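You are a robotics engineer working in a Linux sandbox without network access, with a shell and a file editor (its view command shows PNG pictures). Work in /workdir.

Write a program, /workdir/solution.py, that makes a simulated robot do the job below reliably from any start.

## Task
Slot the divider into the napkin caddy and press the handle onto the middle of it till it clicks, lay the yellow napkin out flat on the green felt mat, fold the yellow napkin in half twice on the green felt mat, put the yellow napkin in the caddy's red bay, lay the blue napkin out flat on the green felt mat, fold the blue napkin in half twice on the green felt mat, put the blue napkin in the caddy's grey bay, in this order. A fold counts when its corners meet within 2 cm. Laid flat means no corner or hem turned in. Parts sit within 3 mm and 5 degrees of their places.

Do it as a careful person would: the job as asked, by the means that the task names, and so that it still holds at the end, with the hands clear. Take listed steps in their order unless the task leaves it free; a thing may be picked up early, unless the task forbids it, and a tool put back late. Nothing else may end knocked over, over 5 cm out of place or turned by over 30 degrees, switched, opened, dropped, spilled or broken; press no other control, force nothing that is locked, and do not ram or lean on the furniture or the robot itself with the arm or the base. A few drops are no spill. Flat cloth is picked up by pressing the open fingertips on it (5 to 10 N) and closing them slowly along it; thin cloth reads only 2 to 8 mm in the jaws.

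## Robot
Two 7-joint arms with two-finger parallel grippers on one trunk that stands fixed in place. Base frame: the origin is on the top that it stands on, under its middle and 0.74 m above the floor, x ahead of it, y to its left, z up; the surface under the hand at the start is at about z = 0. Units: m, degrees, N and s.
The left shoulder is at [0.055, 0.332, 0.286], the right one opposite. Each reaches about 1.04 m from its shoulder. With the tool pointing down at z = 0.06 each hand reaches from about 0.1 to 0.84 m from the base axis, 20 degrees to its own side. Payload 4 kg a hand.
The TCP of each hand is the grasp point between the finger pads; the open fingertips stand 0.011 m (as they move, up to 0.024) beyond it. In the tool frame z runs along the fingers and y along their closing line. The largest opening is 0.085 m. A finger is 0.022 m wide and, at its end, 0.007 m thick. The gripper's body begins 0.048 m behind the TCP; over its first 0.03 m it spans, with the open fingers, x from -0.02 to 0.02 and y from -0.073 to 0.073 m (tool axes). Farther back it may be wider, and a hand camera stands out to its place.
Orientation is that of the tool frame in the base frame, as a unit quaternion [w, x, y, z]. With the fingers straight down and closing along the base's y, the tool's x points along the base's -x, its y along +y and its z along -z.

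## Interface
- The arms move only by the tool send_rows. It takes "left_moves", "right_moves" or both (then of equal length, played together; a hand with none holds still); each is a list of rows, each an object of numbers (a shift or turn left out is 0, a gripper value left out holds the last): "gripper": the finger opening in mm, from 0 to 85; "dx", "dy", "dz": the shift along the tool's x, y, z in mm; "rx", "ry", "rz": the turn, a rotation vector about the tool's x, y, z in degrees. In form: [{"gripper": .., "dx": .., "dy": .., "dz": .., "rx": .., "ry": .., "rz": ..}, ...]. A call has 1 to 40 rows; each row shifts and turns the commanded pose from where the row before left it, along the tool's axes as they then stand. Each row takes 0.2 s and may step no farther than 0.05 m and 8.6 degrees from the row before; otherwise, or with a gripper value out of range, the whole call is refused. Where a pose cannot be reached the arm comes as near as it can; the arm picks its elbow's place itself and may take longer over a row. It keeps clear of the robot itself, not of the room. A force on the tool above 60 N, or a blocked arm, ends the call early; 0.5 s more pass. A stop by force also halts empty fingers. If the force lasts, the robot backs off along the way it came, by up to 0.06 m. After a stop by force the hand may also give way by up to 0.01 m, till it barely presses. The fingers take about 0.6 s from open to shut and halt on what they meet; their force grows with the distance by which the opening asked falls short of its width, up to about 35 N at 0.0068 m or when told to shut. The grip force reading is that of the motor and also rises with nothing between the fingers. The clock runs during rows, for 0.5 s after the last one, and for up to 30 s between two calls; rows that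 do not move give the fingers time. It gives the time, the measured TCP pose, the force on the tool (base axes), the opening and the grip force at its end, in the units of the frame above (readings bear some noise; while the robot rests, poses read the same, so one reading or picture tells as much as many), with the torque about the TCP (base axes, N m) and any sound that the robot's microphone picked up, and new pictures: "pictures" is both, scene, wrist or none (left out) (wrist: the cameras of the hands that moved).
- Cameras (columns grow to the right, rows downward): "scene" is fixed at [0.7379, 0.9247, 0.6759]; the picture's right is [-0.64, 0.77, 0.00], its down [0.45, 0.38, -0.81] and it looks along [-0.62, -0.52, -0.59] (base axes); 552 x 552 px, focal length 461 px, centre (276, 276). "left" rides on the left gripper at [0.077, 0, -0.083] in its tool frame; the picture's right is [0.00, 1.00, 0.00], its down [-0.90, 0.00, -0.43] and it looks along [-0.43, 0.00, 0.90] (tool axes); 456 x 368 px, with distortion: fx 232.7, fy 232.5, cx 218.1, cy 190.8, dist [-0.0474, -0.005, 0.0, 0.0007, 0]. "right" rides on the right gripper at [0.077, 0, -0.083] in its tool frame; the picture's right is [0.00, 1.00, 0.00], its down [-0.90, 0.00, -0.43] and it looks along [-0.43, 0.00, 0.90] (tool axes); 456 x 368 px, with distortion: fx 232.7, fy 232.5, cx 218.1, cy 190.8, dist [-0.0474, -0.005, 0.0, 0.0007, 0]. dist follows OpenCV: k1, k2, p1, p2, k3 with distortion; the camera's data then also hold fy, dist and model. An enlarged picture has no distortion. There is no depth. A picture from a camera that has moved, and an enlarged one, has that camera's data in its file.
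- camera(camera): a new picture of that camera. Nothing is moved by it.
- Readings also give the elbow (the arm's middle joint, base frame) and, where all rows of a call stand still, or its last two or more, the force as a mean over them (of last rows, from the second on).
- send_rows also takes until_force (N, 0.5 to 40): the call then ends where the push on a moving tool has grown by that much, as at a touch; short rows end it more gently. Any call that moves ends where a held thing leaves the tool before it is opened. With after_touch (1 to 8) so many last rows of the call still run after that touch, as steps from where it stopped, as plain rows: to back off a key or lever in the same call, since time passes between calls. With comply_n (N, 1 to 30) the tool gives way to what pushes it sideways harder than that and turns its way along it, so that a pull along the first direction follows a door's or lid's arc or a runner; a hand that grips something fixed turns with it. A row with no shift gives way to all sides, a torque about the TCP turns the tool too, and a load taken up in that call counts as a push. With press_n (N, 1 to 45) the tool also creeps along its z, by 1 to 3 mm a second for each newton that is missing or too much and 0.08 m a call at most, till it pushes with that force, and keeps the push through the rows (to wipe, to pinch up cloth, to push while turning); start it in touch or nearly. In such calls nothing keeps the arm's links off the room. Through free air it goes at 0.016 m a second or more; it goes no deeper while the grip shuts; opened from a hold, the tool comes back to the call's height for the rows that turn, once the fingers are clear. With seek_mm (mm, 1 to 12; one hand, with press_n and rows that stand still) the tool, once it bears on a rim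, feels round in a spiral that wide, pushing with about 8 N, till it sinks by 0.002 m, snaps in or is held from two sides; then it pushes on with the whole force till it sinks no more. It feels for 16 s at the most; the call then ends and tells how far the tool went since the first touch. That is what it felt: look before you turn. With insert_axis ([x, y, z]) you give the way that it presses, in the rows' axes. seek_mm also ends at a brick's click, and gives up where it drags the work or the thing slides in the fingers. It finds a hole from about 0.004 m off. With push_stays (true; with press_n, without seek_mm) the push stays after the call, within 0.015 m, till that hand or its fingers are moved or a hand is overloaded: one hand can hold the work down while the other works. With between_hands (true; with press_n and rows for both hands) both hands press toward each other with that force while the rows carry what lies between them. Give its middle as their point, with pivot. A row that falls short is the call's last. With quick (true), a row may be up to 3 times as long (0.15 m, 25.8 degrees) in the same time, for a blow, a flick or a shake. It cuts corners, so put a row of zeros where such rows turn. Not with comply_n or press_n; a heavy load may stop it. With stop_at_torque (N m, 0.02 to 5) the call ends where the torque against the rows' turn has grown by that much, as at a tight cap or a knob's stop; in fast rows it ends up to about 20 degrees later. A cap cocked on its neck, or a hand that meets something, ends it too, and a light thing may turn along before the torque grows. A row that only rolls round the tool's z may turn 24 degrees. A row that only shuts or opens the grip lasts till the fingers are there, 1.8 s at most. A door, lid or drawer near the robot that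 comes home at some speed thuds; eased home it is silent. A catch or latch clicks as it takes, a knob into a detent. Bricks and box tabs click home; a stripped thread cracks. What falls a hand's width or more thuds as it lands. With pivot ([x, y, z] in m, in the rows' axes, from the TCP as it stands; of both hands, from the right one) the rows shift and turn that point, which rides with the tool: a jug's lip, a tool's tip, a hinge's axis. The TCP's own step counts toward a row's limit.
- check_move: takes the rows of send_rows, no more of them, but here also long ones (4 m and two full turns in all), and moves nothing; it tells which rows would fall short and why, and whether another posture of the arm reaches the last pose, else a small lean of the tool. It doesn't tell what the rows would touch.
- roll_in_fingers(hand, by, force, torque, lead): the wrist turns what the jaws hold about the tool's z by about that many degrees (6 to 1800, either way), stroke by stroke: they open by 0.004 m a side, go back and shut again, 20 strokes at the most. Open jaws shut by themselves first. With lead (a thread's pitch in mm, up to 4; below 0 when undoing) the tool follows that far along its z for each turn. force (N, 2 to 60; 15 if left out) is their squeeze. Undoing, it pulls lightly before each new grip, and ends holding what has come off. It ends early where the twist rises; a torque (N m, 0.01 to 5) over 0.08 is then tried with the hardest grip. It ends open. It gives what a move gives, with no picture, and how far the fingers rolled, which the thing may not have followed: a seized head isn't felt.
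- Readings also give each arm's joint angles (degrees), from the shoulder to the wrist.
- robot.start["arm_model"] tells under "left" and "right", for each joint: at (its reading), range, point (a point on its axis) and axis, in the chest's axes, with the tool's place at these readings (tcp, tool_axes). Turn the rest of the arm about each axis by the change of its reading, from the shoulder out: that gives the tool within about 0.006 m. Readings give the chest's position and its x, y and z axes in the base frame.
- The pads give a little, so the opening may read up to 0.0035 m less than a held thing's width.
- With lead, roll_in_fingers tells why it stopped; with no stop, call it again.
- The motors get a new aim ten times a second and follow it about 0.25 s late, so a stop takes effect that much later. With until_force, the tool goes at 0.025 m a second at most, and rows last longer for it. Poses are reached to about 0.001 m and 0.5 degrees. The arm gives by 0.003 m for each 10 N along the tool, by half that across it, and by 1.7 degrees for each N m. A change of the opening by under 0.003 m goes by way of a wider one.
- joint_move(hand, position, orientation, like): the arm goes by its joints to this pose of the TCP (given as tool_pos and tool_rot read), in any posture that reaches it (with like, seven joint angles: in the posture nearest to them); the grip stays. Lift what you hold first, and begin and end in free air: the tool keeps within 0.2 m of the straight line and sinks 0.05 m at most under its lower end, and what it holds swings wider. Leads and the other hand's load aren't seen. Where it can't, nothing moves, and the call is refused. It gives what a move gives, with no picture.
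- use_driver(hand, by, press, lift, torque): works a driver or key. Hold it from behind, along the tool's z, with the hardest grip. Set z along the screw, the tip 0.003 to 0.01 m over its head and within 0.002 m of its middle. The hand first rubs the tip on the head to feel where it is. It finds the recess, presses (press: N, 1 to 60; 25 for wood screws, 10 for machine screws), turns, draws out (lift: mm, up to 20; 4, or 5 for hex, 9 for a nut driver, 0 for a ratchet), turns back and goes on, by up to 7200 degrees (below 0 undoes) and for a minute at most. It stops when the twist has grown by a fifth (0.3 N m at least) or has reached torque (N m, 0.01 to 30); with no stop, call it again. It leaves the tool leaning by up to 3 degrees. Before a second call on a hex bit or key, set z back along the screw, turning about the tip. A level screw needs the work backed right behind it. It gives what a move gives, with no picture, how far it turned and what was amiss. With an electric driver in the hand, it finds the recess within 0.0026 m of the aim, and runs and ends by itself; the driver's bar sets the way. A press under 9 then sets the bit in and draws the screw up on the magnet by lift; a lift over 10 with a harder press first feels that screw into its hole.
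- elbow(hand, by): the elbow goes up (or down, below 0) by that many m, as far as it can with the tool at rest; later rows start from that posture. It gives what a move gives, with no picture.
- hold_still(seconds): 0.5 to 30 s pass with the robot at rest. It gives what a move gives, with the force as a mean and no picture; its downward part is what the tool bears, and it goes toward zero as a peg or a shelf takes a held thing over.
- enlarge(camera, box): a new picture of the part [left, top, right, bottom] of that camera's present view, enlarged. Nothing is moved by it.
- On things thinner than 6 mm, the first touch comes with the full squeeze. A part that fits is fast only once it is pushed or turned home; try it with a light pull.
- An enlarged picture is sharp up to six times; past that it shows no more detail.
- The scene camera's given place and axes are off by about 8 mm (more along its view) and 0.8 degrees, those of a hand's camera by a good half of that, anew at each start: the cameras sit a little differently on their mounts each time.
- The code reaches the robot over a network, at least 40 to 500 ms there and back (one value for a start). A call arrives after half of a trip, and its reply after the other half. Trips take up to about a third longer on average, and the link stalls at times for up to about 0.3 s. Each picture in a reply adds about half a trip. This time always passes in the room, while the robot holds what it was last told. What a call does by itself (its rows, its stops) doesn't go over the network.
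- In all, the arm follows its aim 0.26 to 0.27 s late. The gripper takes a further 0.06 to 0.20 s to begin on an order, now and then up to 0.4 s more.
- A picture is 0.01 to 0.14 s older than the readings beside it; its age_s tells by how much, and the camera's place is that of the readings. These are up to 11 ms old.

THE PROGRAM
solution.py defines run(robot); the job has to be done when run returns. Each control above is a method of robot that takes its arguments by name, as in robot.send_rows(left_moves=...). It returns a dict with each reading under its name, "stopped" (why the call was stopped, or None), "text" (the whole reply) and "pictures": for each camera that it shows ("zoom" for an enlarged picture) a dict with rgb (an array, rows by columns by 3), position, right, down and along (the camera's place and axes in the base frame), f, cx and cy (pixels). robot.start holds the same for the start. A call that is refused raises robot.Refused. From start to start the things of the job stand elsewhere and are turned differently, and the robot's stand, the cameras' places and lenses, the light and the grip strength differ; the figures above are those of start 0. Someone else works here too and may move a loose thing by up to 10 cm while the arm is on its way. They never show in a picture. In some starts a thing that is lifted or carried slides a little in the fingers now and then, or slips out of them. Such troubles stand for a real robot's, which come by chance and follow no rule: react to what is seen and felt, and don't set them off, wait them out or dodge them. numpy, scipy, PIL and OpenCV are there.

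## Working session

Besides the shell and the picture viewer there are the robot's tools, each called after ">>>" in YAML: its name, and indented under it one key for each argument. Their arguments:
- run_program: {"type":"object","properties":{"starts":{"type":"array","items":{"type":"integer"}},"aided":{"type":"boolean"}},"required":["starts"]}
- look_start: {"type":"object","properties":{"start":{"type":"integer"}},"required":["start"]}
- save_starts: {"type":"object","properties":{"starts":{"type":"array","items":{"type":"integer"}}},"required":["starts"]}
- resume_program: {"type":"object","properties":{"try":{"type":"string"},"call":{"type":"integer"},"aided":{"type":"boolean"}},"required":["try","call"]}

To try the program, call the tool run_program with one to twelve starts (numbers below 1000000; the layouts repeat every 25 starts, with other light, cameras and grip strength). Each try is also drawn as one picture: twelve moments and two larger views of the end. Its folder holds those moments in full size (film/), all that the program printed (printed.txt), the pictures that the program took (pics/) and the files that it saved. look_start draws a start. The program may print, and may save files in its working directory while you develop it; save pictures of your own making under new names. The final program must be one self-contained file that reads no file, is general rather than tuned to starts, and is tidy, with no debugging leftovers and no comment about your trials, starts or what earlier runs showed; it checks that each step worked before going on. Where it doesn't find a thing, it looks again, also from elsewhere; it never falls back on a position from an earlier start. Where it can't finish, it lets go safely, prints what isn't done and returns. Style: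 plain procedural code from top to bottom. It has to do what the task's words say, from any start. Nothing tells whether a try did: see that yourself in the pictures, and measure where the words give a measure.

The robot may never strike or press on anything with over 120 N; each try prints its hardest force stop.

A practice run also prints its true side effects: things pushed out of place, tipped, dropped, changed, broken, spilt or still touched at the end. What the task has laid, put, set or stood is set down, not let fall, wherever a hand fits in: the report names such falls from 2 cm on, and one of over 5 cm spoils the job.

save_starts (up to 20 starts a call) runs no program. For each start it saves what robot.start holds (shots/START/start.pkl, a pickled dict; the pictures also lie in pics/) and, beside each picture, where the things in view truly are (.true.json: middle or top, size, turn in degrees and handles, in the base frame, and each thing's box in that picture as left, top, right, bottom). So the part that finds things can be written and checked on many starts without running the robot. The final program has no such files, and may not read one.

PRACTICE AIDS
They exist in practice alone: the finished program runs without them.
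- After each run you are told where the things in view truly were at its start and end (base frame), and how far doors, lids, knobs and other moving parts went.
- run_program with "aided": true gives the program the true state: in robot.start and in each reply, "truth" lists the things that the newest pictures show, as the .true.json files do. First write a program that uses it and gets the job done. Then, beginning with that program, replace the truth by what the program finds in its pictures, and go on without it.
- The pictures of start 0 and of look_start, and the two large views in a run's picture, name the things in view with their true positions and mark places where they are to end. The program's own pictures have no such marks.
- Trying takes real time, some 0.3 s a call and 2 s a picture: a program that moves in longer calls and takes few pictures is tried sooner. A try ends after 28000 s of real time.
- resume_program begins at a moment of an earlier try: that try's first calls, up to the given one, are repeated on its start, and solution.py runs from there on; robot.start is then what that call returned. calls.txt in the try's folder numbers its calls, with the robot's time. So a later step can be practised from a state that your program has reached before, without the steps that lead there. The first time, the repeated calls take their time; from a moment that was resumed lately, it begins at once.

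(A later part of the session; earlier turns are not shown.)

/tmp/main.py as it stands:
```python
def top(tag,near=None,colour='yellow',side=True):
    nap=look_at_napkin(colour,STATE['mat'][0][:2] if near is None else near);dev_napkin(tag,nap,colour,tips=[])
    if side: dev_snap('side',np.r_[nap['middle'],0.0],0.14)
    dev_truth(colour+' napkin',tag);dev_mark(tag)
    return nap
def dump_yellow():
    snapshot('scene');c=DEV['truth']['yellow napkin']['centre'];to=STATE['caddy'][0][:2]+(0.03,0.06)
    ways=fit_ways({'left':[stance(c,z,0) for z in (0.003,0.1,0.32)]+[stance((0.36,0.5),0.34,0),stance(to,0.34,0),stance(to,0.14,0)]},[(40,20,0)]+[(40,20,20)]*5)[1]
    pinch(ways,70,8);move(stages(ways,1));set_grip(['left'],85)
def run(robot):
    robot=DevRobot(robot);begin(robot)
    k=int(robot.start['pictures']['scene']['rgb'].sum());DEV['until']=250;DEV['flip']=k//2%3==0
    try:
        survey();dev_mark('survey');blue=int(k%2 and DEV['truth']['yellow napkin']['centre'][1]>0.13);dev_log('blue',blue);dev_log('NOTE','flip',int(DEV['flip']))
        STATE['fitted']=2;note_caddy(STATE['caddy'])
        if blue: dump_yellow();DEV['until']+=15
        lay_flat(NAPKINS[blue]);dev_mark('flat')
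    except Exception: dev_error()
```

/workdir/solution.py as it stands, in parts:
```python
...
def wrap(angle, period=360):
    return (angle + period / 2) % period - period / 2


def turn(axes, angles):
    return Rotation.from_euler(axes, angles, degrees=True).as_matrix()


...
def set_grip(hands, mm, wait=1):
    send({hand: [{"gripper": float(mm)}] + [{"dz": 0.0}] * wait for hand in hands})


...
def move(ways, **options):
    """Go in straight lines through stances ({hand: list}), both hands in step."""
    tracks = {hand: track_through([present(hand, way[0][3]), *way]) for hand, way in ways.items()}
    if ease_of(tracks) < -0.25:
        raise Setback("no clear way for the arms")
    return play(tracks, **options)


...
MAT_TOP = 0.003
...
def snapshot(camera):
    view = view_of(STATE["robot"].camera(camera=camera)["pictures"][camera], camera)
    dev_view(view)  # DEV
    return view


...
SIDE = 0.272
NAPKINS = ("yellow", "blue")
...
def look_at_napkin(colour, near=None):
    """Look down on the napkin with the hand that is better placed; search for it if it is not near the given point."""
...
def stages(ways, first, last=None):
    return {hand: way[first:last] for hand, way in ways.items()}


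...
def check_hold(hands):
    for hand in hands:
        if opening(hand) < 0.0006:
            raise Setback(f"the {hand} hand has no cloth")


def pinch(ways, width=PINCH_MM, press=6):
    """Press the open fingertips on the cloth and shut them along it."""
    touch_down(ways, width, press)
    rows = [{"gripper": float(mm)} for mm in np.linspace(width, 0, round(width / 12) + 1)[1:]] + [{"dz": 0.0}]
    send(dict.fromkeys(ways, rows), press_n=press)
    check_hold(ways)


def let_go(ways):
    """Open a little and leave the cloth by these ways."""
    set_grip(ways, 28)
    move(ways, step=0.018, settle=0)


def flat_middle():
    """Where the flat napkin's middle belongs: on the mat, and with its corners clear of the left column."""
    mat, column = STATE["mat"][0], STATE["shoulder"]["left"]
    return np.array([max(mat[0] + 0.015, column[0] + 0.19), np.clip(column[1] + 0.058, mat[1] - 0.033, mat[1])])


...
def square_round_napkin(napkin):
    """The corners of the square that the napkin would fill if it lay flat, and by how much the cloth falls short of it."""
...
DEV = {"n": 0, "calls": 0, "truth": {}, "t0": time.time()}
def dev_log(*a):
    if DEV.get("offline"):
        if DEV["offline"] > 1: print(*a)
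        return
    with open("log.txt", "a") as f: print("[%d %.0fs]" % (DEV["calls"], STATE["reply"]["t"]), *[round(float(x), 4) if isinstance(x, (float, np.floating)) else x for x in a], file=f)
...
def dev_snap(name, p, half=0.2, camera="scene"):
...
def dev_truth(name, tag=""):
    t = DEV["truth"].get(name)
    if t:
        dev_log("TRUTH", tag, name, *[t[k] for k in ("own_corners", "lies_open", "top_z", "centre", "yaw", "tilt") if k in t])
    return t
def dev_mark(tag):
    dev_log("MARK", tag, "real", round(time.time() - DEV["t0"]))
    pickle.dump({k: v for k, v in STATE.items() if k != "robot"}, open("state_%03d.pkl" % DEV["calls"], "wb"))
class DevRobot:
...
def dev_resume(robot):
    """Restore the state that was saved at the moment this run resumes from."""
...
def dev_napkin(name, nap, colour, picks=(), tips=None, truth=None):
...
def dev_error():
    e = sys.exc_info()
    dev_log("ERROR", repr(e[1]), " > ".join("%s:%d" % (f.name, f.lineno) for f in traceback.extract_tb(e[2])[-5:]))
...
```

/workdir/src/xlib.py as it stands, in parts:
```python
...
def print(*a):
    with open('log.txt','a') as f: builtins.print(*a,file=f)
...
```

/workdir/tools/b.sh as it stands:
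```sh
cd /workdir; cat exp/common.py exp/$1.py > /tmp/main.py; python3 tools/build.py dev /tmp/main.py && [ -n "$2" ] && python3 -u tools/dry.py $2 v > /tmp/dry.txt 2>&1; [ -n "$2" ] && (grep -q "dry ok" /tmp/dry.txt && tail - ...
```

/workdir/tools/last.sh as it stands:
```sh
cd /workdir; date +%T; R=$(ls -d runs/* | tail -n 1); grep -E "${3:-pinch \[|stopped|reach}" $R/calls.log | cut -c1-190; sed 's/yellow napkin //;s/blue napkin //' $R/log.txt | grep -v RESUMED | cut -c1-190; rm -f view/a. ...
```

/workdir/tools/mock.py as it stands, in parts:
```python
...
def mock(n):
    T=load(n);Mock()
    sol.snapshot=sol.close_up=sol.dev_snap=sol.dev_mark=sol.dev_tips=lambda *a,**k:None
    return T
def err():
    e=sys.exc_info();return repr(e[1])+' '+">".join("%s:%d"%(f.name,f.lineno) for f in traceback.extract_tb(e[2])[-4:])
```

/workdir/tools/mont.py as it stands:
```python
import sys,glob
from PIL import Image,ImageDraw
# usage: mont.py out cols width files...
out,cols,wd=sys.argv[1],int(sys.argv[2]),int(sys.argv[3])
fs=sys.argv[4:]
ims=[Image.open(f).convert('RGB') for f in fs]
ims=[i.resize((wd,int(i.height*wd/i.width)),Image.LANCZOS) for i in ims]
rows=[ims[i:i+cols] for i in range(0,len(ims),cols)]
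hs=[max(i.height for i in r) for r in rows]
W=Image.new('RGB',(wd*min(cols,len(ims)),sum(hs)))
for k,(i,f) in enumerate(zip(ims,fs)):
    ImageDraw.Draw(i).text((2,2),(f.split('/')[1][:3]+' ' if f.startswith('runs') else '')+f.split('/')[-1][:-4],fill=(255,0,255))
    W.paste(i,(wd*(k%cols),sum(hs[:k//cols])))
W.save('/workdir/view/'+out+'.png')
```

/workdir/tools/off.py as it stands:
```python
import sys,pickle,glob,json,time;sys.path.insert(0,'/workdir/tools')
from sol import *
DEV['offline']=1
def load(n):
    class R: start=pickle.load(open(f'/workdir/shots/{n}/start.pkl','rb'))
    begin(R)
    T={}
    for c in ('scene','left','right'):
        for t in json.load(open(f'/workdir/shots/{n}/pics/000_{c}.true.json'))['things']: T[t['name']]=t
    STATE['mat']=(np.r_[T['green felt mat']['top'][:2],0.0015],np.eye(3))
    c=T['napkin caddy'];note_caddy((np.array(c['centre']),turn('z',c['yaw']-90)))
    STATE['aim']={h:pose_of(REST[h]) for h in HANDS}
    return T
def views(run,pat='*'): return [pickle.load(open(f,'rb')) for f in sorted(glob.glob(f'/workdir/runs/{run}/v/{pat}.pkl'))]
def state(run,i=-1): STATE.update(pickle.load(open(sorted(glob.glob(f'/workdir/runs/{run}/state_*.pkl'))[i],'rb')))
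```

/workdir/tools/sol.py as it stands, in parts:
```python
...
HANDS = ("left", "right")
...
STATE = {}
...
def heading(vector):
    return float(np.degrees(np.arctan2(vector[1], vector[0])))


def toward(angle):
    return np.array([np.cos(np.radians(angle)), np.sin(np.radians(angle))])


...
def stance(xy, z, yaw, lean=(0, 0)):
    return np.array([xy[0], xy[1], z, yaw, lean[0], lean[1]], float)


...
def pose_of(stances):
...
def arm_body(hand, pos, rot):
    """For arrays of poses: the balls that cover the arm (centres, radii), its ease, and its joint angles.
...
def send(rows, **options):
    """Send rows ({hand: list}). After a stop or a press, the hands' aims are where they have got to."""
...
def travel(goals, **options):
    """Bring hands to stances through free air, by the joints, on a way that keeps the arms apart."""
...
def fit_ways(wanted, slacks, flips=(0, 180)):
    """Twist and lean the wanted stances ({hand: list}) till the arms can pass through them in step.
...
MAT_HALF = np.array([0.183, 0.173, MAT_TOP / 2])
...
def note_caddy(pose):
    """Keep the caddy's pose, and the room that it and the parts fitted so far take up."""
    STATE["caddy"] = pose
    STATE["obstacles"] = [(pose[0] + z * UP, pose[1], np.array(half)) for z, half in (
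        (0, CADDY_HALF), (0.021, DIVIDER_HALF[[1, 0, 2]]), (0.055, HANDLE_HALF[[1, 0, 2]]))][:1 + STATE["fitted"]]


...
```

```bash
cd /workdir && cat > /tmp/f.py <<'E'
import sys;sys.path.insert(0,'/workdir/tools')
from off import *
n=int(sys.argv[1])
load(n);STATE['fitted']=2;note_caddy(STATE['caddy']);mat=STATE['mat'][0];out=[]
for course in (40,55,70,80,90,105,-140,-125,-110,-90):
    v=toward(course);u=toward(course+90)
    ext=0.136*abs(u)+0.066*abs(v);lo=mat[:2]-MAT_HALF[:2]+ext-0.004;hi=mat[:2]+MAT_HALF[:2]-ext+0.004
    res=[]
    for y in np.linspace(lo[1],hi[1],5):
        c=np.array([hi[0],y])
        M=c+0.05*v;N=c-0.056*v;a,b=HANDS if course>0 else HANDS[::-1]
        W={a:[stance(M,0.003,course,-12*v),stance(M-0.01*v,0.04,course,-20*v)],b:[stance(N-0.02*v,0.07,course,15*v),stance(N,0.01,course,15*v)]}
        c2,w=fit_ways(W,[(0,8,3),(0,8,4)])
        c1=[]
        for k in (1,-1):
            if c2>99 or (k*u)@[1,0.6]<0: continue
            W={h:[stance(c+(d-0.068)*v+k*sg*0.118*u,z,heading(k*u)) for d,z in ((-0.06,0.125),(0.04,0.08),(0.107,0.014),(0.14,0.014))] for h,sg in zip(HANDS,(1,-1))}
            c1.append(fit_ways(W,[(0,20,20),(0,20,20),(0,20,10),(0,20,10)])[0])
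        res.append('%.3f:%.0f/%.0f'%(y,min(c1+[np.inf]),c2))
    print(n,course,'%.3f'%hi[0],*res,flush=True)
E
(python3 /tmp/f.py 5 > /tmp/a5 &  python3 /tmp/f.py 3 > /tmp/a3; wait); python3 /tmp/f.py 0; cat /tmp/a3 /tmp/a5
```

```text
0 40 0.299 0.345:inf/3 0.360:inf/5 0.375:inf/9 0.390:41/16 0.405:inf/15
0 55 0.288 0.330:inf/1 0.353:inf/1 0.375:inf/1 0.397:inf/3 0.420:inf/6
0 70 0.287 0.307:5/2 0.341:inf/2 0.375:24/2 0.409:inf/2 0.443:inf/2
0 80 0.292 0.287:4/2 0.331:6/2 0.375:10/2 0.419:inf/2 0.463:inf/2
0 90 0.301 0.264:3/3 0.320:5/1 0.375:11/0 0.431:inf/1 0.486:inf/2
0 105 0.289 0.297:4/11 0.336:5/5 0.375:8/1 0.414:16/0 0.453:inf/0
0 -140 0.299 0.345:18/2 0.360:17/3 0.375:inf/6 0.390:21/8 0.405:21/8
0 -125 0.288 0.330:13/0 0.353:13/0 0.375:15/1 0.397:18/1 0.420:17/6
0 -110 0.287 0.307:7/0 0.341:13/0 0.375:16/0 0.409:14/0 0.443:inf/0
0 -90 0.301 0.264:3/1 0.320:6/0 0.375:10/0 0.431:13/0 0.486:inf/1
3 40 0.299 0.395:inf/15 0.410:inf/16 0.425:inf/21 0.440:inf/34 0.455:inf/inf
3 55 0.288 0.380:inf/1 0.403:inf/3 0.425:inf/7 0.447:inf/10 0.470:inf/14
3 70 0.287 0.357:24/2 0.391:inf/2 0.425:inf/2 0.459:inf/2 0.493:inf/3
3 80 0.292 0.337:6/2 0.381:10/2 0.425:inf/2 0.469:inf/2 0.513:inf/2
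3 90 0.301 0.314:4/1 0.369:10/0 0.425:inf/1 0.480:inf/2 0.536:inf/4
3 105 0.289 0.347:5/3 0.386:9/1 0.425:16/0 0.464:inf/0 0.503:inf/2
3 -140 0.299 0.395:17/8 0.410:21/8 0.425:22/12 0.440:24/13 0.455:24/18
3 -125 0.288 0.380:15/1 0.403:17/2 0.425:17/7 0.447:26/7 0.470:inf/10
3 -110 0.287 0.357:15/0 0.391:19/0 0.425:16/0 0.459:inf/1 0.493:inf/2
3 -90 0.301 0.314:7/0 0.369:9/0 0.425:11/0 0.481:inf/1 0.536:inf/5
5 40 0.249 0.395:inf/inf 0.410:inf/inf 0.425:inf/inf 0.440:inf/inf 0.455:inf/inf
5 55 0.238 0.380:inf/13 0.403:inf/18 0.425:inf/inf 0.447:inf/inf 0.470:inf/inf
5 70 0.237 0.357:inf/2 0.391:inf/3 0.425:inf/4 0.459:inf/7 0.493:inf/13
5 80 0.242 0.337:inf/3 0.381:inf/2 0.425:inf/2 0.469:inf/2 0.513:inf/7
5 90 0.251 0.314:inf/6 0.369:inf/2 0.425:inf/2 0.480:inf/2 0.536:inf/10
5 105 0.239 0.347:inf/11 0.386:inf/4 0.425:44/1 0.464:inf/2 0.503:inf/3
5 -140 0.249 0.395:inf/24 0.410:26/27 0.425:29/38 0.440:inf/inf 0.455:inf/inf
5 -125 0.238 0.380:inf/8 0.403:inf/12 0.425:inf/18 0.447:inf/22 0.470:42/29
5 -110 0.237 0.357:inf/0 0.391:inf/1 0.425:inf/4 0.459:inf/7 0.493:inf/11
5 -90 0.251 0.314:inf/3 0.369:inf/1 0.425:inf/0 0.481:inf/1 0.536:inf/19
```

```bash
cd /workdir && cat > /tmp/f.py <<'E'
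import sys;sys.path.insert(0,'/workdir/tools')
from off import *
n=5;inset=float(sys.argv[1])
load(n);STATE['fitted']=2;note_caddy(STATE['caddy']);mat=STATE['mat'][0];out=[]
for course in (90,98,106,-105,-97,-90,-82):
    v=toward(course);u=toward(course+90)
    ext=0.136*abs(u)+0.066*abs(v);lo=mat[:2]-MAT_HALF[:2]+ext-0.004;hi=mat[:2]+MAT_HALF[:2]-ext+0.008
    res=[]
    for y in np.linspace(lo[1],0.46,5):
        c=np.array([hi[0],y])
        k=1 if u[0]>0 else -1
        W={h:[stance(c+(d-0.068)*v+k*sg*u,z,heading(k*u)) for d,z in ((-0.06,0.125),(0.0,0.105),(0.04,0.08),(0.107,0.014),(0.135,0.014))] for h,sg in zip(HANDS,(0.118,inset-0.136))}
        c1,w=fit_ways(W,[(8,20,20),(8,20,20),(8,20,20),(8,20,10),(8,20,10)])
        res.append('%.3f:%.0f'%(y,c1)+('' if w is None else str(np.round(w['right'][3][3:]).astype(int))))
    print(inset,course,'%.3f'%hi[0],*res,flush=True)
E
(python3 /tmp/f.py 0.03 > /tmp/a5 &  python3 /tmp/f.py 0.04 > /tmp/a3; wait); cat /tmp/a5 /tmp/a3
cat > /tmp/g.py <<'E'
import sys;sys.path.insert(0,'/workdir/tools')
from off import *
for n in (0,5):
  load(n);STATE['fitted']=2;note_caddy(STATE['caddy']);mat=STATE['mat'][0]
  for course in (0,10):
    v=toward(course);u=toward(course+90);ext=0.136*abs(u)+0.066*abs(v)
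    c=np.array([mat[0]+0.183-ext[0]+0.003,mat[1]-0.173+ext[1]-0.005]);M=c+0.05*v;N=c-0.056*v
    W={'left':[stance(M-0.01*v,0.04,course,-25*v)]*2,'right':[stance(N,0.01,course,10*v)]*2}
    cost,w=fit_ways(W,[(3,10,10),(3,10,10)])
    print(n,course,c,round(cost,1),None if w is None else [(h[0],round(w[h][-1][3]),round(w[h][-1][4:]@v),round(w[h][-1][4:]@u),np.round(arm_body(h,*pose_of(w[h][-1]))[2],2)) for h in w])
E
python3 /tmp/g.py
```

```text
0.03 90 0.255 0.314:10[  0 -24   7] 0.351:11[  0 -16   7] 0.387:16[  0 -16  13] 0.423:24[  0 -16  20] 0.460:inf
0.03 98 0.247 0.332:26[  8 -41   8] 0.364:16[  8 -26  10] 0.396:16[  8 -18  11] 0.428:22[  8 -19  18] 0.460:inf
0.03 106 0.242 0.349:inf 0.377:17[ 16 -27   6] 0.404:15[ 16 -19   8] 0.432:19[ 16 -21  15] 0.460:inf
0.03 -105 0.243 0.347:inf 0.375:inf 0.403:inf 0.432:39[-15 -29  15] 0.460:33[165 -27  21]
0.03 -97 0.248 0.330:23[ -7 -31  11] 0.363:63[-23 -42   3] 0.395:inf 0.428:29[ -7 -23  10] 0.460:26[ -7 -22  16]
0.03 -90 0.255 0.314:13[  0 -16   7] 0.351:14[  0 -24   7] 0.387:18[  0 -24   7] 0.423:18[  0 -16   7] 0.460:23[  0 -16  13]
0.03 -82 0.247 0.332:29[  8 -25   3] 0.364:16[  8 -25   3] 0.396:19[  8 -25   3] 0.428:18[  8 -17   4] 0.460:23[  8 -18  11]
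0.04 90 0.255 0.314:7[  0 -16   7] 0.351:9[  0 -16  13] 0.387:14[  0 -16  13] 0.423:21[  0 -16  20] 0.460:inf
0.04 98 0.247 0.332:12[  8 -25   3] 0.364:11[  0 -16   7] 0.396:14[  8 -18  11] 0.428:19[  8 -19  18] 0.460:inf
0.04 106 0.242 0.349:17[ 16 -34   4] 0.377:13[ 24 -20   6] 0.404:13[  8 -18  11] 0.432:21[  8 -19  18] 0.460:inf
0.04 -105 0.243 0.347:inf 0.375:inf 0.403:39[165 -31   8] 0.432:28[-15 -21  13] 0.460:29[157 -19  16]
0.04 -97 0.248 0.330:14[ -7 -15   9] 0.363:18[ -7 -24   3] 0.395:23[ -7 -23  10] 0.428:23[ -7 -15   9] 0.460:28[173 -22  16]
0.04 -90 0.255 0.314:10[  0 -16   7] 0.351:11[  0 -16   7] 0.387:14[  0 -16   7] 0.423:16[  0 -16   7] 0.460:24[  0 -16  13]
0.04 -82 0.247 0.332:14[  8 -17   4] 0.364:13[  8 -17   4] 0.396:14[  8 -17   4] 0.428:19[  8 -17   4] 0.460:21[  8 -18  11]
0 0 [0.37  0.333] 4.1 [('l', 0, -21, 0, array([3.37])), ('r', 180, 2, 0, array([0.67]))]
0 10 [0.3474 0.3424] 4.0 [('l', 10, -21, 0, array([3.32])), ('r', 190, 2, 0, array([0.93]))]
5 0 [0.32  0.383] 8.0 [('l', 0, -17, 0, array([3.02])), ('r', 180, 2, 13, array([1.63]))]
5 10 [0.2974 0.3924] 9.2 [('l', 10, -21, 0, array([3.25])), ('r', 190, -2, 7, array([0.69]))]
```

```bash
cd /workdir && cat > src/70_fold.py <<'E'
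# ---------------------------------------------------------------- folding

# How a napkin that hangs by its middle line is laid down: the fingertips' way from where its hems end up, and their height.
FOLDING_ARC = [(-0.069, 0.125), (-0.009, 0.107), (0.041, 0.082), (0.081, 0.045), (0.107, 0.014), (0.137, 0.014), (0.137, 0.07)]


def rectangle_of(napkin, course):
    """The middle, heading and half sizes (along and across that heading) of the rectangle that fits the outline."""
    line = napkin["outline"][::2]
    middle, _, angle = cv2.minAreaRect((line * 1000).astype(np.float32))
    middle, course = np.array(middle) / 1000, course + wrap(angle - course, 90)

    def misses(x):
        return (np.abs((line - x[:2]) @ turn("z", 500 * x[2])[:2, :2]) - x[3:]).max(1)

    half = np.abs((line - middle) @ turn("z", course)[:2, :2]).max(0)
    x = least_squares(misses, np.r_[middle, course / 500, half], loss="soft_l1", f_scale=0.002).x
    return x[:2], 500 * x[2], x[3:]


def first_fold(square):
    """Lift the flat napkin by its middle line, turn it, and lay it down doubled, with the fold toward -y."""
    middle, line = square.mean(0), 90 + wrap(heading(square[1] - square[0]), 90)
    mat = STATE["mat"][0]
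    hem = np.array([min(mat[0] + 0.053, 0.29), mat[1] - 0.005])
    wanted = {}
    for hand, reach in (("left", SIDE / 2 - 0.018), ("right", 0.03 - SIDE / 2)):
        places = [(middle, MAT_TOP, line), (middle, 0.07, line), (middle, 0.145, line), ((middle + hem) / 2 + (0.01, 0.035), 0.145, line / 2)]
        places += [(hem - (0, ahead), z, 0) for ahead, z in FOLDING_ARC]
        wanted[hand] = [stance(xy + reach * (0.985 if i else 1) * toward(yaw), z, yaw) for i, (xy, z, yaw) in enumerate(places)]
    cost, ways = fit_ways(wanted, [(0, 15, 0), (5, 15, 10)] + [(10, 20, 20)] * 5 + [(8, 20, 15), (5, 20, 10), (8, 20, 10), (8, 20, 15)])
    dev_log("fold1", cost, *[np.round(np.array(w)[[0, 4, 8], 3:]).astype(int).tolist() for w in ways.values()])  # DEV
    pinch(ways, 50)
    move(stages(ways, 1, 5), step=0.02)
    dev_snap("hang", np.r_[hem + (0, 0.07), 0.08], 0.17); dev_truth(DEV["colour"] + " napkin", "hang")  # DEV
    check_hold(HANDS)
    move(stages(ways, 5, -2), step=0.015)
    check_hold(HANDS)
    let_go(stages(ways, -2))
    return hem - (0, 0.066)
E
cat > exp/common.py <<'E'
def top(tag,near=None,side=True):
    colour=DEV['colour']
    nap=look_at_napkin(colour,STATE['mat'][0][:2] if near is None else near);dev_napkin(tag,nap,colour,tips=[])
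    if side: dev_snap('side',np.r_[nap['middle'],0.0],0.05+0.3*np.ptp(nap['outline'],axis=0).max())
    c=np.array(dev_truth(colour+' napkin',tag)['own_corners']);dev_log('PAIRS',sorted(int(1000*np.linalg.norm(c[i]-c[j])) for i in range(4) for j in range(i)),*rectangle_of(nap,0));dev_mark(tag)
    return nap
def which():
    snapshot('scene');DEV['colour']=min(NAPKINS,key=lambda c:np.linalg.norm(DEV['truth'].get(c+' napkin',{'centre':[9,9,9]})['centre']-STATE['mat'][0]))
def dump_yellow():
    snapshot('scene');c=DEV['truth']['yellow napkin']['centre'];to=STATE['caddy'][0][:2]+(0.03,0.06)
    ways=fit_ways({'left':[stance(c,z,0) for z in (0.003,0.1,0.32)]+[stance((0.36,0.5),0.34,0),stance(to,0.34,0),stance(to,0.14,0)]},[(40,20,0)]+[(40,20,20)]*5)[1]
    pinch(ways,70,8);move(stages(ways,1));set_grip(['left'],85)
E
cat > exp/f1.py <<'E'
def run(robot):
    robot=DevRobot(robot);dev_resume(robot);which()
    try:
        nap=top('flat',flat_middle())
        top('fold1',first_fold(square_round_napkin(nap)[0]))
    except Exception: dev_error()
E
cat tools/build.py | head -30; tools/b.sh f1; grep -c first_fold solution.py
```

```text
import sys,glob,re
# build.py dev [main file] | final
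parts=sorted(glob.glob('/workdir/src/[1-8]*.py'))
s=''.join(open(p).read() for p in parts)
if sys.argv[1]=='final':
    s=''.join(l for l in s.splitlines(True) if not l.rstrip().endswith('# DEV')).rstrip()+'\n'
else:
    s+=open('/workdir/src/90_dev.py').read()
    open('/workdir/tools/sol.py','w').write(s)
    if len(sys.argv)>2: s+=open(sys.argv[2]).read()
compile(s,'s','exec')
if sys.argv[1]!='lib': open('/workdir/solution.py','w').write(s)
0bash: tools/b.sh: Permission denied
```

>>> resume_program:
  try: "041_start312"
  call: 105
  aided: true

```text
start 312: the program crashed; ended at 259 s after 0 calls; force stops 0; side effects: none; picture: runs/042_start312/film.png
truly, at the start (base frame, m): napkin caddy middle [0.124, 0.73, 0.02], turned -82.0 degrees; caddy divider middle [0.208, 0.742, 0.044], turned -82.0 degrees; caddy handle middle [0.034, 0.718, 0.017], turned -72.0 degrees; yellow napkin middle [0.323, 0.159, 0.018], its own corners [[0.341, 0.05, 0.006], [0.364, 0.141, 0.001], [0.237, 0.251, 0.004], [0.269, 0.116, 0.001]], 27% lying open; green felt mat top [0.2, 0.425, 0.003], turned 90.0 degrees; caddy's red bay top [0.034, 0.718, 0.006], turned -82.0 degrees; blue napkin middle [0.039, 0.126, 0.015], its own corners [[0.047, 0.109, 0.004], [-0.054, 0.132, 0.023], [-0.053, 0.214, 0.001], [0.138, 0.17, 0.001]], 37% lying open; caddy's grey bay top [0.213, 0.743, 0.006], turned -82.0 degrees; teal sock middle [0.22, -0.06, 0.004], its own corners (two of the hem, then the upper outer ends) [[0.363, -0.092, 0.005], [0.226, 0.006, 0.005], [0.069, -0.072, 0.006], [0.097, -0.122, 0.007]], the middle of its top edge [0.249, -0.064, 0.001], 100% lying open; teal sock middle [0.22, -0.165, 0.004], its own corners (two of the hem, then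 the upper outer ends) [[0.363, -0.197, 0.005], [0.226, -0.099, 0.005], [0.069, -0.177, 0.006], [0.097, -0.227, 0.007]], the middle of its top edge [0.249, -0.169, 0.001], 100% lying open
truly, at the end (base frame, m): napkin caddy middle [0.124, 0.73, 0.02], turned -82.0 degrees; caddy divider middle [0.208, 0.742, 0.044], turned -82.0 degrees; caddy handle middle [0.034, 0.718, 0.017], turned -72.0 degrees; yellow napkin middle [0.172, 0.788, 0.064], its own corners [[0.191, 0.715, 0.05], [0.176, 0.82, 0.064], [0.172, 0.804, 0.05], [0.133, 0.742, 0.007]], 18% lying open; green felt mat top [0.2, 0.425, 0.003], turned 90.0 degrees; caddy's red bay top [0.034, 0.718, 0.006], turned -82.0 degrees; blue napkin middle [0.254, 0.395, 0.004], its own corners [[0.115, 0.532, 0.007], [0.116, 0.257, 0.008], [0.391, 0.263, 0.009], [0.394, 0.533, 0.005]], 99% lying open; caddy's grey bay top [0.213, 0.743, 0.006], turned -82.0 degrees; teal sock middle [0.22, -0.06, 0.004], its own corners (two of the hem, then the upper outer ends) [[0.363, -0.092, 0.005], [0.226, 0.006, 0.005], [0.069, -0.072, 0.006], [0.097, -0.122, 0.007]], the middle of its top edge [0.249, -0.064, 0.001], 100% lying open; teal sock middle [0.22, -0.165, 0.004], its own corners (two of the hem, then the upper outer ends) [[0.363, -0.197, 0.005], [0.226, -0.099, 0.005], [0.069, -0.177, 0.006], [0.097, -0.227, 0.007]], the middle of its top edge [0.249, -0.169, 0.001], 100% lying open
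Traceback (most recent call last):
  File "solution.py", line 1528, in run
    robot=DevRobot(robot);begin(robot)
                          ~~~~~^^^^^^^
  File "solution.py", line 756, in begin
    STATE["lens"] = {camera: view_of(picture, camera) for camera, picture in start["pictures"].items()}
                             ~~~~~~~^^^^^^^^^^^^^^^^^
  File "solution.py", line 407, in view_of
    view = {"camera": camera, "rgb": balanced(picture["rgb"], camera), "given_pos": np.array(picture["position"]),
                                     ~~~~~~~~^^^^^^^^^^^^^^^^^^^^^^^^
  File "solution.py", line 402, in balanced
    return np.clip(np.round(rgb * STATE["gain"][camera]), 0, 255).astype(np.uint8)
                                  ~~~~~~~~~~~~~^^^^^^^^
KeyError: 'zoom'
```

```bash
cd /workdir && tools/last.sh 5 340
```

```text
bash: tools/last.sh: Permission denied
```

View /workdir/view/a.png

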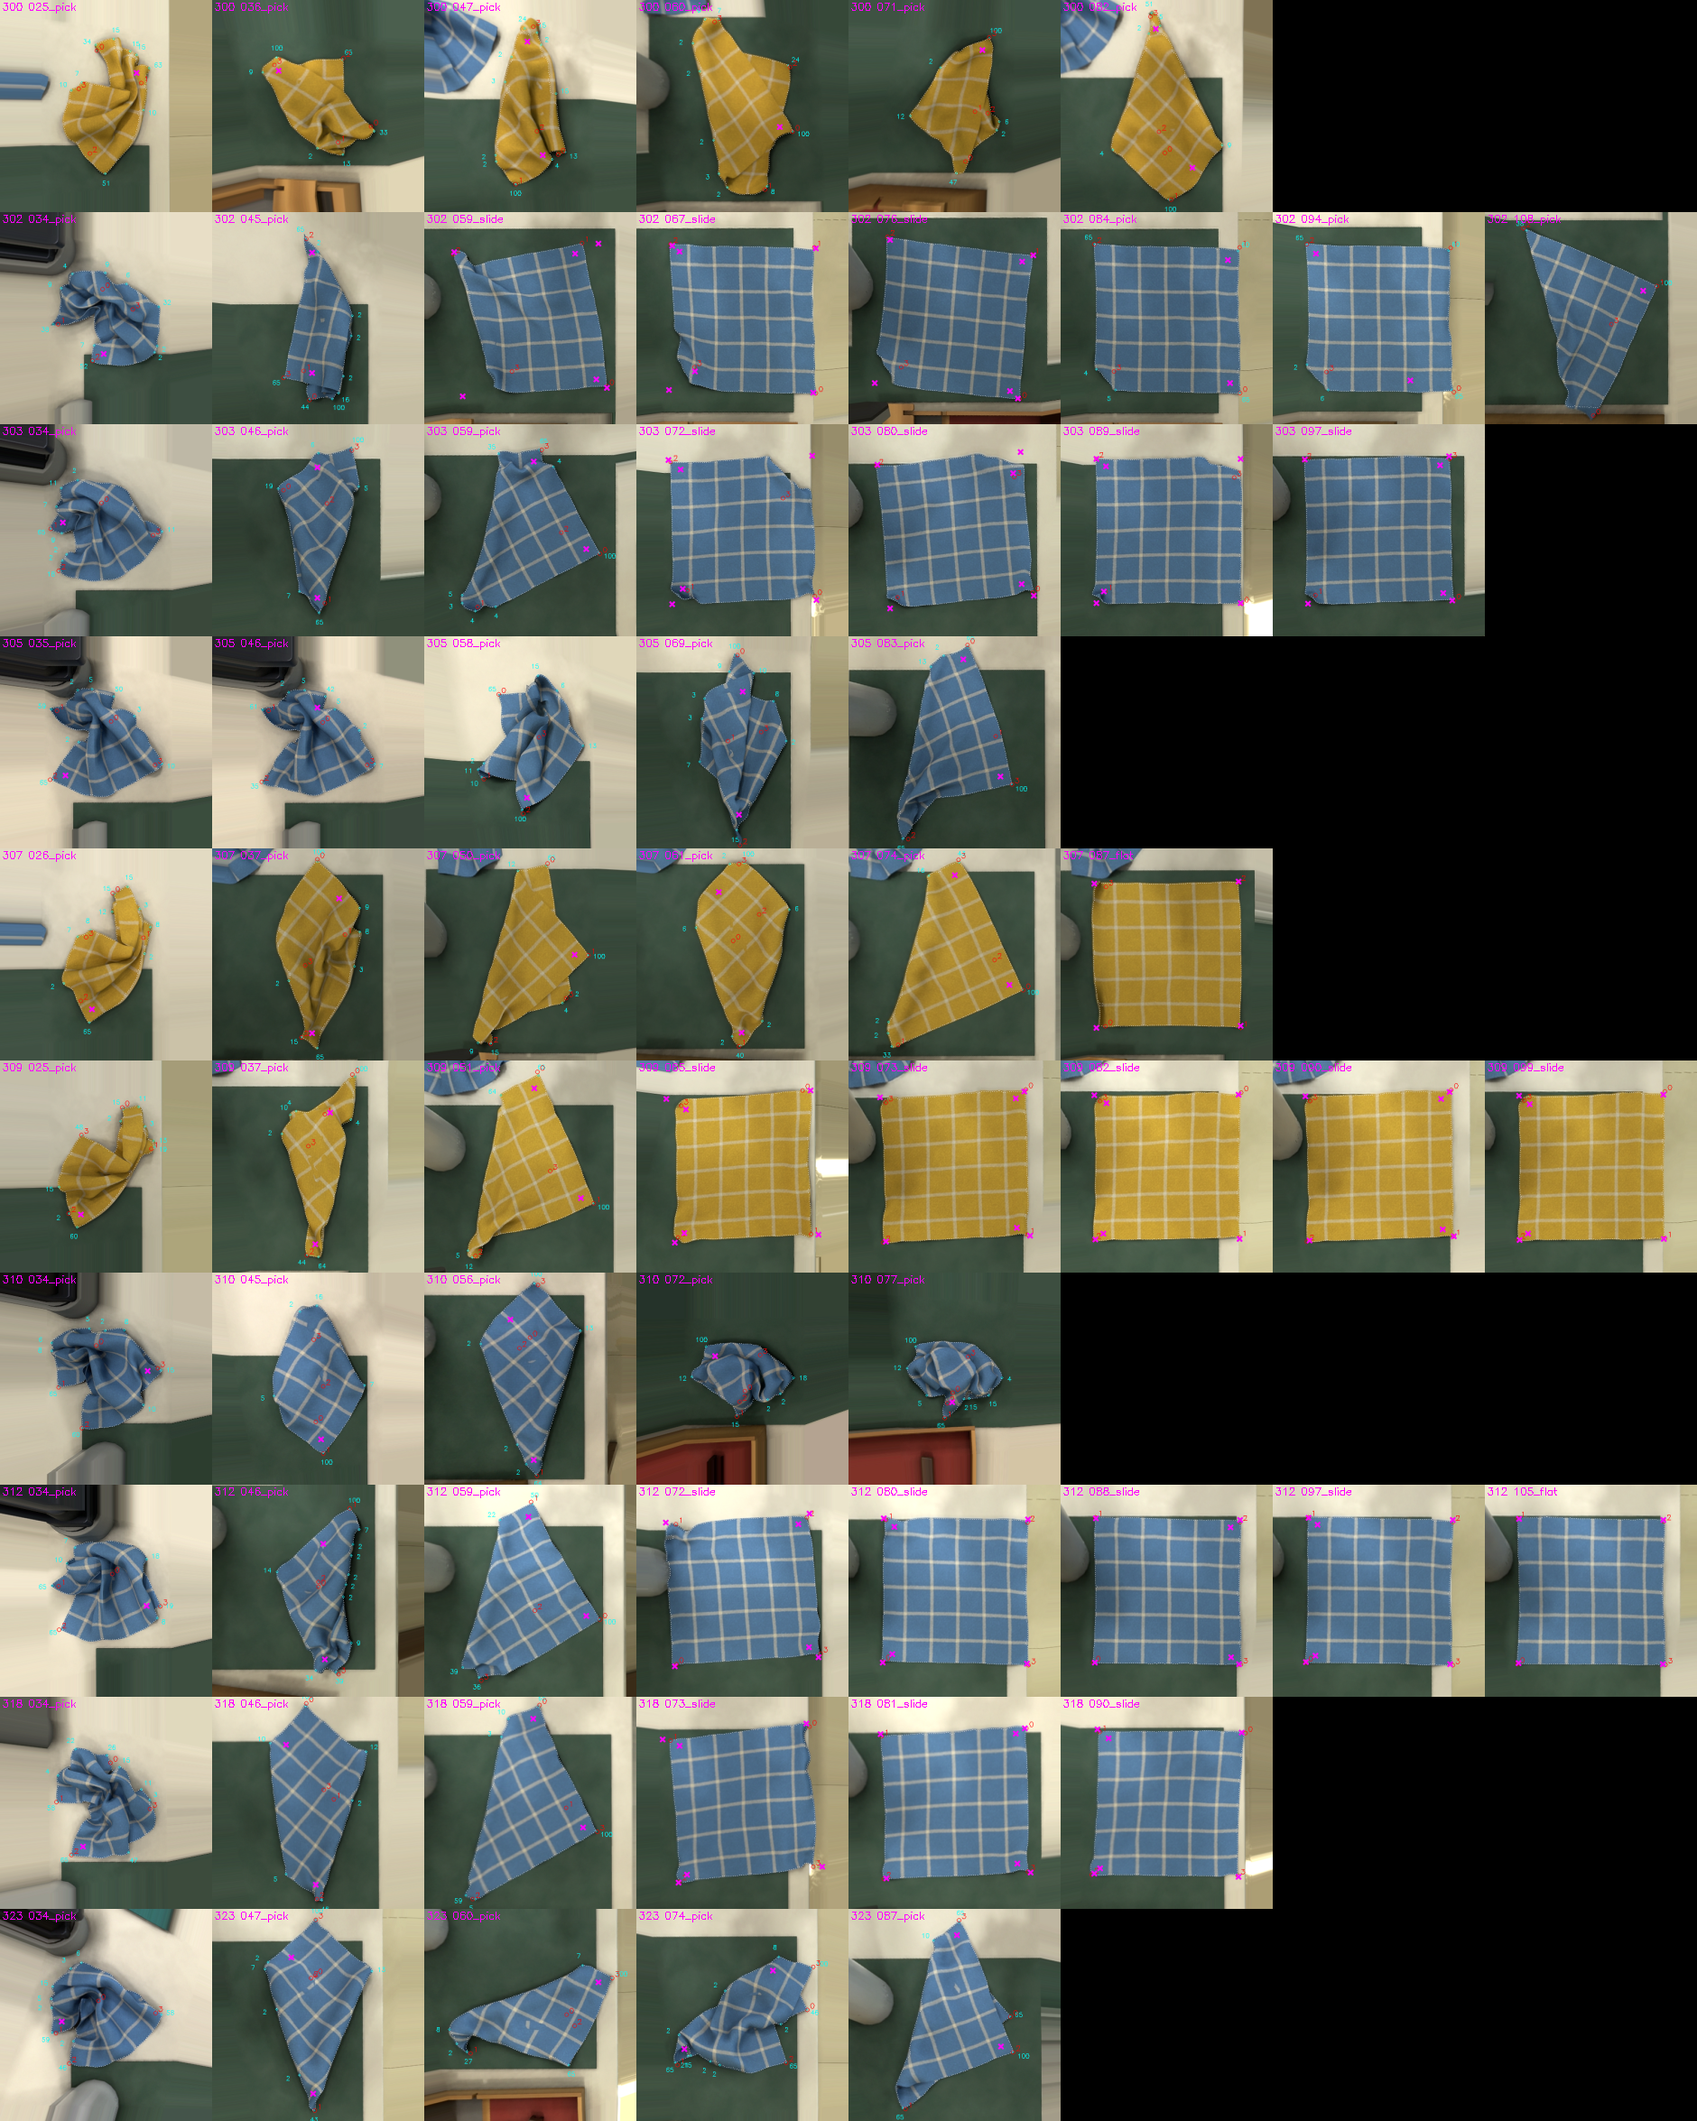

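```bash
cd /workdir && chmod +x tools/*.sh && tools/b.sh f1; grep -c first_fold solution.py; rm view/a.png
```

```text
2
```

>>> resume_program:
  try: "041_start312"
  call: 105
  aided: true

```text
start 312: the program ran to its end; ended at 292 s after 19 calls; force stops 0; side effects: none; picture: runs/043_start312/film.png
truly, at the start (base frame, m): napkin caddy middle [0.124, 0.73, 0.02], turned -82.0 degrees; caddy divider middle [0.208, 0.742, 0.044], turned -82.0 degrees; caddy handle middle [0.034, 0.718, 0.017], turned -72.0 degrees; yellow napkin middle [0.323, 0.159, 0.018], its own corners [[0.341, 0.05, 0.006], [0.364, 0.141, 0.001], [0.237, 0.251, 0.004], [0.269, 0.116, 0.001]], 27% lying open; green felt mat top [0.2, 0.425, 0.003], turned 90.0 degrees; caddy's red bay top [0.034, 0.718, 0.006], turned -82.0 degrees; blue napkin middle [0.039, 0.126, 0.015], its own corners [[0.047, 0.109, 0.004], [-0.054, 0.132, 0.023], [-0.053, 0.214, 0.001], [0.138, 0.17, 0.001]], 37% lying open; caddy's grey bay top [0.213, 0.743, 0.006], turned -82.0 degrees; teal sock middle [0.22, -0.06, 0.004], its own corners (two of the hem, then the upper outer ends) [[0.363, -0.092, 0.005], [0.226, 0.006, 0.005], [0.069, -0.072, 0.006], [0.097, -0.122, 0.007]], the middle of its top edge [0.249, -0.064, 0.001], 100% lying open; teal sock middle [0.22, -0.165, 0.004], its own corners (two of the hem, then the upper outer ends) [[0.363, -0.197, 0.005], [0.226, -0.099, 0.005], [0.069, -0.177, 0.006], [0.097, -0.227, 0.007]], the middle of its top edge [0.249, -0.169, 0.001], 100% lying open
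truly, at the end (base frame, m): napkin caddy middle [0.124, 0.73, 0.02], turned -82.0 degrees; caddy divider middle [0.208, 0.742, 0.044], turned -82.0 degrees; caddy handle middle [0.034, 0.718, 0.017], turned -72.0 degrees; yellow napkin middle [0.172, 0.788, 0.064], its own corners [[0.191, 0.715, 0.05], [0.176, 0.82, 0.064], [0.172, 0.804, 0.05], [0.133, 0.742, 0.007]], 18% lying open; green felt mat top [0.2, 0.425, 0.003], turned 90.0 degrees; caddy's red bay top [0.034, 0.718, 0.006], turned -82.0 degrees; blue napkin middle [0.257, 0.367, 0.005], its own corners [[0.397, 0.433, 0.007], [0.124, 0.433, 0.01], [0.122, 0.431, 0.004], [0.396, 0.424, 0.004]], 51% lying open; caddy's grey bay top [0.213, 0.743, 0.006], turned -82.0 degrees; teal sock middle [0.22, -0.06, 0.004], its own corners (two of the hem, then the upper outer ends) [[0.363, -0.092, 0.005], [0.226, 0.006, 0.005], [0.069, -0.072, 0.006], [0.097, -0.122, 0.007]], the middle of its top edge [0.249, -0.064, 0.001], 100% lying open; teal sock middle [0.22, -0.165, 0.004], its own corners (two of the hem, then the upper outer ends) [[0.363, -0.197, 0.005], [0.226, -0.099, 0.005], [0.069, -0.177, 0.006], [0.097, -0.227, 0.007]], the middle of its top edge [0.249, -0.169, 0.001], 100% lying open
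```

```bash
cd /workdir && tools/last.sh 5 340
```

```text
18:55:25
115 273.9 first_fold>pinch [5] {'press_n': 6} L 253.6,510.1,29.0 w2.4 F0.6,0.8,5.1 j32/-7 R 254.0,289.9,28.2 w2.0 F-0.2,1.9,5.7 j61/-3  
[110 261s] TRUTH flat [[0.115, 0.532, 0.007], [0.116, 0.257, 0.008], [0.391, 0.263, 0.009], [0.394, 0.533, 0.005]] 0.99 0.009 [0.254, 0.395, 0.004]
[110 261s] PAIRS [270, 275, 275, 279, 385, 391] [0.2535 0.395 ] 0.2761 [0.1362 0.1369]
[110 261s] MARK flat real 7
[110 261s] fold1 23.4509 [[90, 0, -6], [0, 0, 0], [0, -8, 0]] [[90, 0, 0], [0, -16, 27], [0, -24, 7]]
[117 280s] TRUTH hang [[0.397, 0.502, 0.005], [0.124, 0.506, 0.007], [0.125, 0.483, 0.005], [0.394, 0.487, 0.005]] 0.12 0.141 [0.258, 0.49, 0.067]
[124 292s] TRUTH fold1 [[0.397, 0.433, 0.007], [0.124, 0.433, 0.01], [0.122, 0.431, 0.004], [0.396, 0.424, 0.004]] 0.51 0.018 [0.257, 0.367, 0.005]
[124 292s] PAIRS [6, 9, 272, 273, 274, 275] [0.2564 0.3644] -0.9432 [0.1377 0.0687]
[124 292s] MARK fold1 real 96
```

View /workdir/view/a.png

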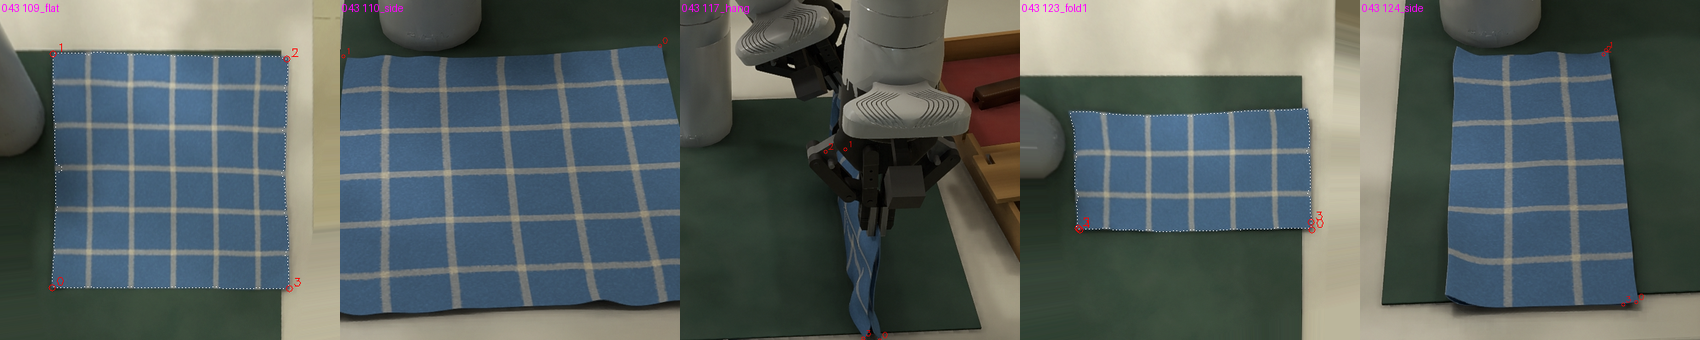

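```bash
cd /workdir && cat >> src/70_fold.py <<'E'


def second_fold(middle, line):
    """Raise a ridge across the doubled napkin from its fold, take that ridge's other end too, and lay it down toward +x."""
    across, mat = toward(line), STATE["mat"][0]
    hem = np.array([mat[0] + 0.042, 0.39])
    hanging = [(middle, 0.07, line, 0), (middle, 0.13, line, 0)] + [(hem + (ahead, 0), z, 90, pitch) for ahead, z, pitch in DEV.get("arc", (
        (-0.06, 0.118, 0), (0, 0.098, 0), (0.045, 0.075, 10), (0.08, 0.045, 20), (0.1, 0.022, 30), (0.135, 0.022, 30), (0.15, 0.07, 30)))]
    wanted = {"right": [stance(middle - reach * across, z, line, lean * across) for reach, z, lean in (
                  (0.05, MAT_TOP, 12), (0.06, 0.07, 12), (0.044, 0.04, 25), (0.044, 0.04, 25))],
              "left": [stance(middle + 0.09 * across, 0.07, line, -25 * across)] * 3 + [stance(middle + 0.055 * across, 0.01, line, -25 * across)]}
    for hand, sign, lean in (("left", 1, -14), ("right", -1, 36)):
        wanted[hand] += [stance(xy + (0.005 + sign * 0.051) * toward(yaw), z, yaw, lean * toward(yaw) - (pitch, 0)) for xy, z, yaw, pitch in hanging]
    cost, ways = fit_ways(wanted, [(0, 4, 0), (0, 8, 0), (0, 5, 0), (0, 5, 0), (5, 5, 5), (5, 5, 8)] + [(5, 8, 15)] * 7)
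    dev_log("fold2", cost, *[np.round(np.array(w)[[0, 3, 6, 10], 3:]).astype(int).tolist() for w in ways.values()])  # DEV
    pinch({"right": ways["right"]}, 80, 7)
    move({"right": ways["right"][2:3]}, step=0.01)
    travel({"left": ways["left"][2]}, grip=66, settle=0)
    dev_snap("ridge", np.r_[middle + 0.03 * across, 0.02], 0.09, "left")  # DEV
    move({"left": ways["left"][3:4]}, step=0.02)
    send({"left": [{"gripper": float(mm)} for mm in range(55, -1, -11)] + [{"dz": 0.0}] * 2})
    dev_snap("shut", np.r_[middle, 0.02], 0.11); dev_truth(DEV["colour"] + " napkin", "shut")  # DEV
    check_hold(HANDS)
    move(stages(ways, 4, 7), step=0.02)
    dev_snap("hang", np.r_[hem - (0.06, 0), 0.07], 0.11); dev_truth(DEV["colour"] + " napkin", "hang")  # DEV
    check_hold(HANDS)
    move(stages(ways, 7, -2), step=0.015)
    dev_snap("laid", np.r_[hem + (0.07, 0), 0.02], 0.11); dev_truth(DEV["colour"] + " napkin", "laid")  # DEV
    check_hold(HANDS)
    let_go(stages(ways, -2))
    return hem + (0.066, 0)


E
cat > exp/f2.py <<'E'
def run(robot):
    robot=DevRobot(robot);dev_resume(robot);which()
    try:
        nap=look_at_napkin(DEV['colour'],flat_middle())
        top('fold2',second_fold(*rectangle_of(nap,90)[:2]))
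    except Exception: dev_error()
E
tools/b.sh f2
cat > /tmp/m.py <<'E'
import sys;sys.path.insert(0,'/workdir/tools')
from mock import *
DEV['offline']=2;DEV['colour']='x'
for n in (5,0,3):
    mock(n);STATE['fitted']=2;note_caddy(STATE['caddy'])
    try:
        c=first_fold(flat_middle()+0.136*np.array([[1,1],[-1,1],[-1,-1],[1,-1]]));second_fold(c+(0,0.01),90)
    except Exception: print(err())
E
python3 /tmp/m.py
```

```text
fold1 24.25577422404338 [[90, 0, -6], [0, 0, 0], [0, -8, 0]] [[90, 0, 0], [0, -16, 27], [0, -24, 7]]
fold2 3.51099366215306 [[90, 0, 12], [90, 0, 25], [90, -10, 39], [90, -30, 36]] [[90, 0, -25], [90, 0, -25], [90, 0, -14], [90, -30, -14]]
fold1 10.471120617004754 [[90, 0, -6], [0, 0, 0], [0, 0, 0]] [[90, 0, 0], [0, -16, 27], [0, -8, 7]]
fold2 1.5342103120609936 [[90, 0, 12], [90, 0, 25], [90, 0, 36], [90, -30, 36]] [[90, 0, -25], [90, 0, -25], [90, 0, -14], [90, -30, -14]]
fold1 16.081909273608638 [[90, 0, -6], [0, 8, 0], [0, 0, 0]] [[90, 0, 0], [0, -8, 27], [0, -16, 7]]
fold2 1.2647600899558362 [[90, 0, 12], [90, 0, 25], [90, 0, 36], [90, -30, 36]] [[90, 0, -25], [90, 0, -25], [90, 0, -14], [90, -30, -14]]
```

>>> resume_program:
  try: "043_start312"
  call: 124
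  aided: true

```text
start 312: the program ran to its end; ended at 369 s after 25 calls; force stops 0; side effects: none; picture: runs/044_start312/film.png
truly, at the start (base frame, m): napkin caddy middle [0.124, 0.73, 0.02], turned -82.0 degrees; caddy divider middle [0.208, 0.742, 0.044], turned -82.0 degrees; caddy handle middle [0.034, 0.718, 0.017], turned -72.0 degrees; yellow napkin middle [0.323, 0.159, 0.018], its own corners [[0.341, 0.05, 0.006], [0.364, 0.141, 0.001], [0.237, 0.251, 0.004], [0.269, 0.116, 0.001]], 27% lying open; green felt mat top [0.2, 0.425, 0.003], turned 90.0 degrees; caddy's red bay top [0.034, 0.718, 0.006], turned -82.0 degrees; blue napkin middle [0.039, 0.126, 0.015], its own corners [[0.047, 0.109, 0.004], [-0.054, 0.132, 0.023], [-0.053, 0.214, 0.001], [0.138, 0.17, 0.001]], 37% lying open; caddy's grey bay top [0.213, 0.743, 0.006], turned -82.0 degrees; teal sock middle [0.22, -0.06, 0.004], its own corners (two of the hem, then the upper outer ends) [[0.363, -0.092, 0.005], [0.226, 0.006, 0.005], [0.069, -0.072, 0.006], [0.097, -0.122, 0.007]], the middle of its top edge [0.249, -0.064, 0.001], 100% lying open; teal sock middle [0.22, -0.165, 0.004], its own corners (two of the hem, then the upper outer ends) [[0.363, -0.197, 0.005], [0.226, -0.099, 0.005], [0.069, -0.177, 0.006], [0.097, -0.227, 0.007]], the middle of its top edge [0.249, -0.169, 0.001], 100% lying open
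truly, at the end (base frame, m): napkin caddy middle [0.124, 0.73, 0.02], turned -82.0 degrees; caddy divider middle [0.208, 0.742, 0.044], turned -82.0 degrees; caddy handle middle [0.034, 0.718, 0.017], turned -72.0 degrees; yellow napkin middle [0.172, 0.788, 0.064], its own corners [[0.191, 0.715, 0.05], [0.176, 0.82, 0.064], [0.172, 0.804, 0.05], [0.133, 0.742, 0.007]], 18% lying open; green felt mat top [0.2, 0.425, 0.003], turned 90.0 degrees; caddy's red bay top [0.034, 0.718, 0.006], turned -82.0 degrees; blue napkin middle [0.311, 0.387, 0.009], its own corners [[0.28, 0.471, 0.004], [0.263, 0.46, 0.013], [0.244, 0.453, 0.004], [0.249, 0.445, 0.004]], 28% lying open; caddy's grey bay top [0.213, 0.743, 0.006], turned -82.0 degrees; teal sock middle [0.22, -0.06, 0.004], its own corners (two of the hem, then the upper outer ends) [[0.363, -0.092, 0.005], [0.226, 0.006, 0.005], [0.069, -0.072, 0.006], [0.097, -0.122, 0.007]], the middle of its top edge [0.249, -0.064, 0.001], 100% lying open; teal sock middle [0.22, -0.165, 0.004], its own corners (two of the hem, then the upper outer ends) [[0.363, -0.197, 0.005], [0.226, -0.099, 0.005], [0.069, -0.177, 0.006], [0.097, -0.227, 0.007]], the middle of its top edge [0.249, -0.169, 0.001], 100% lying open
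```

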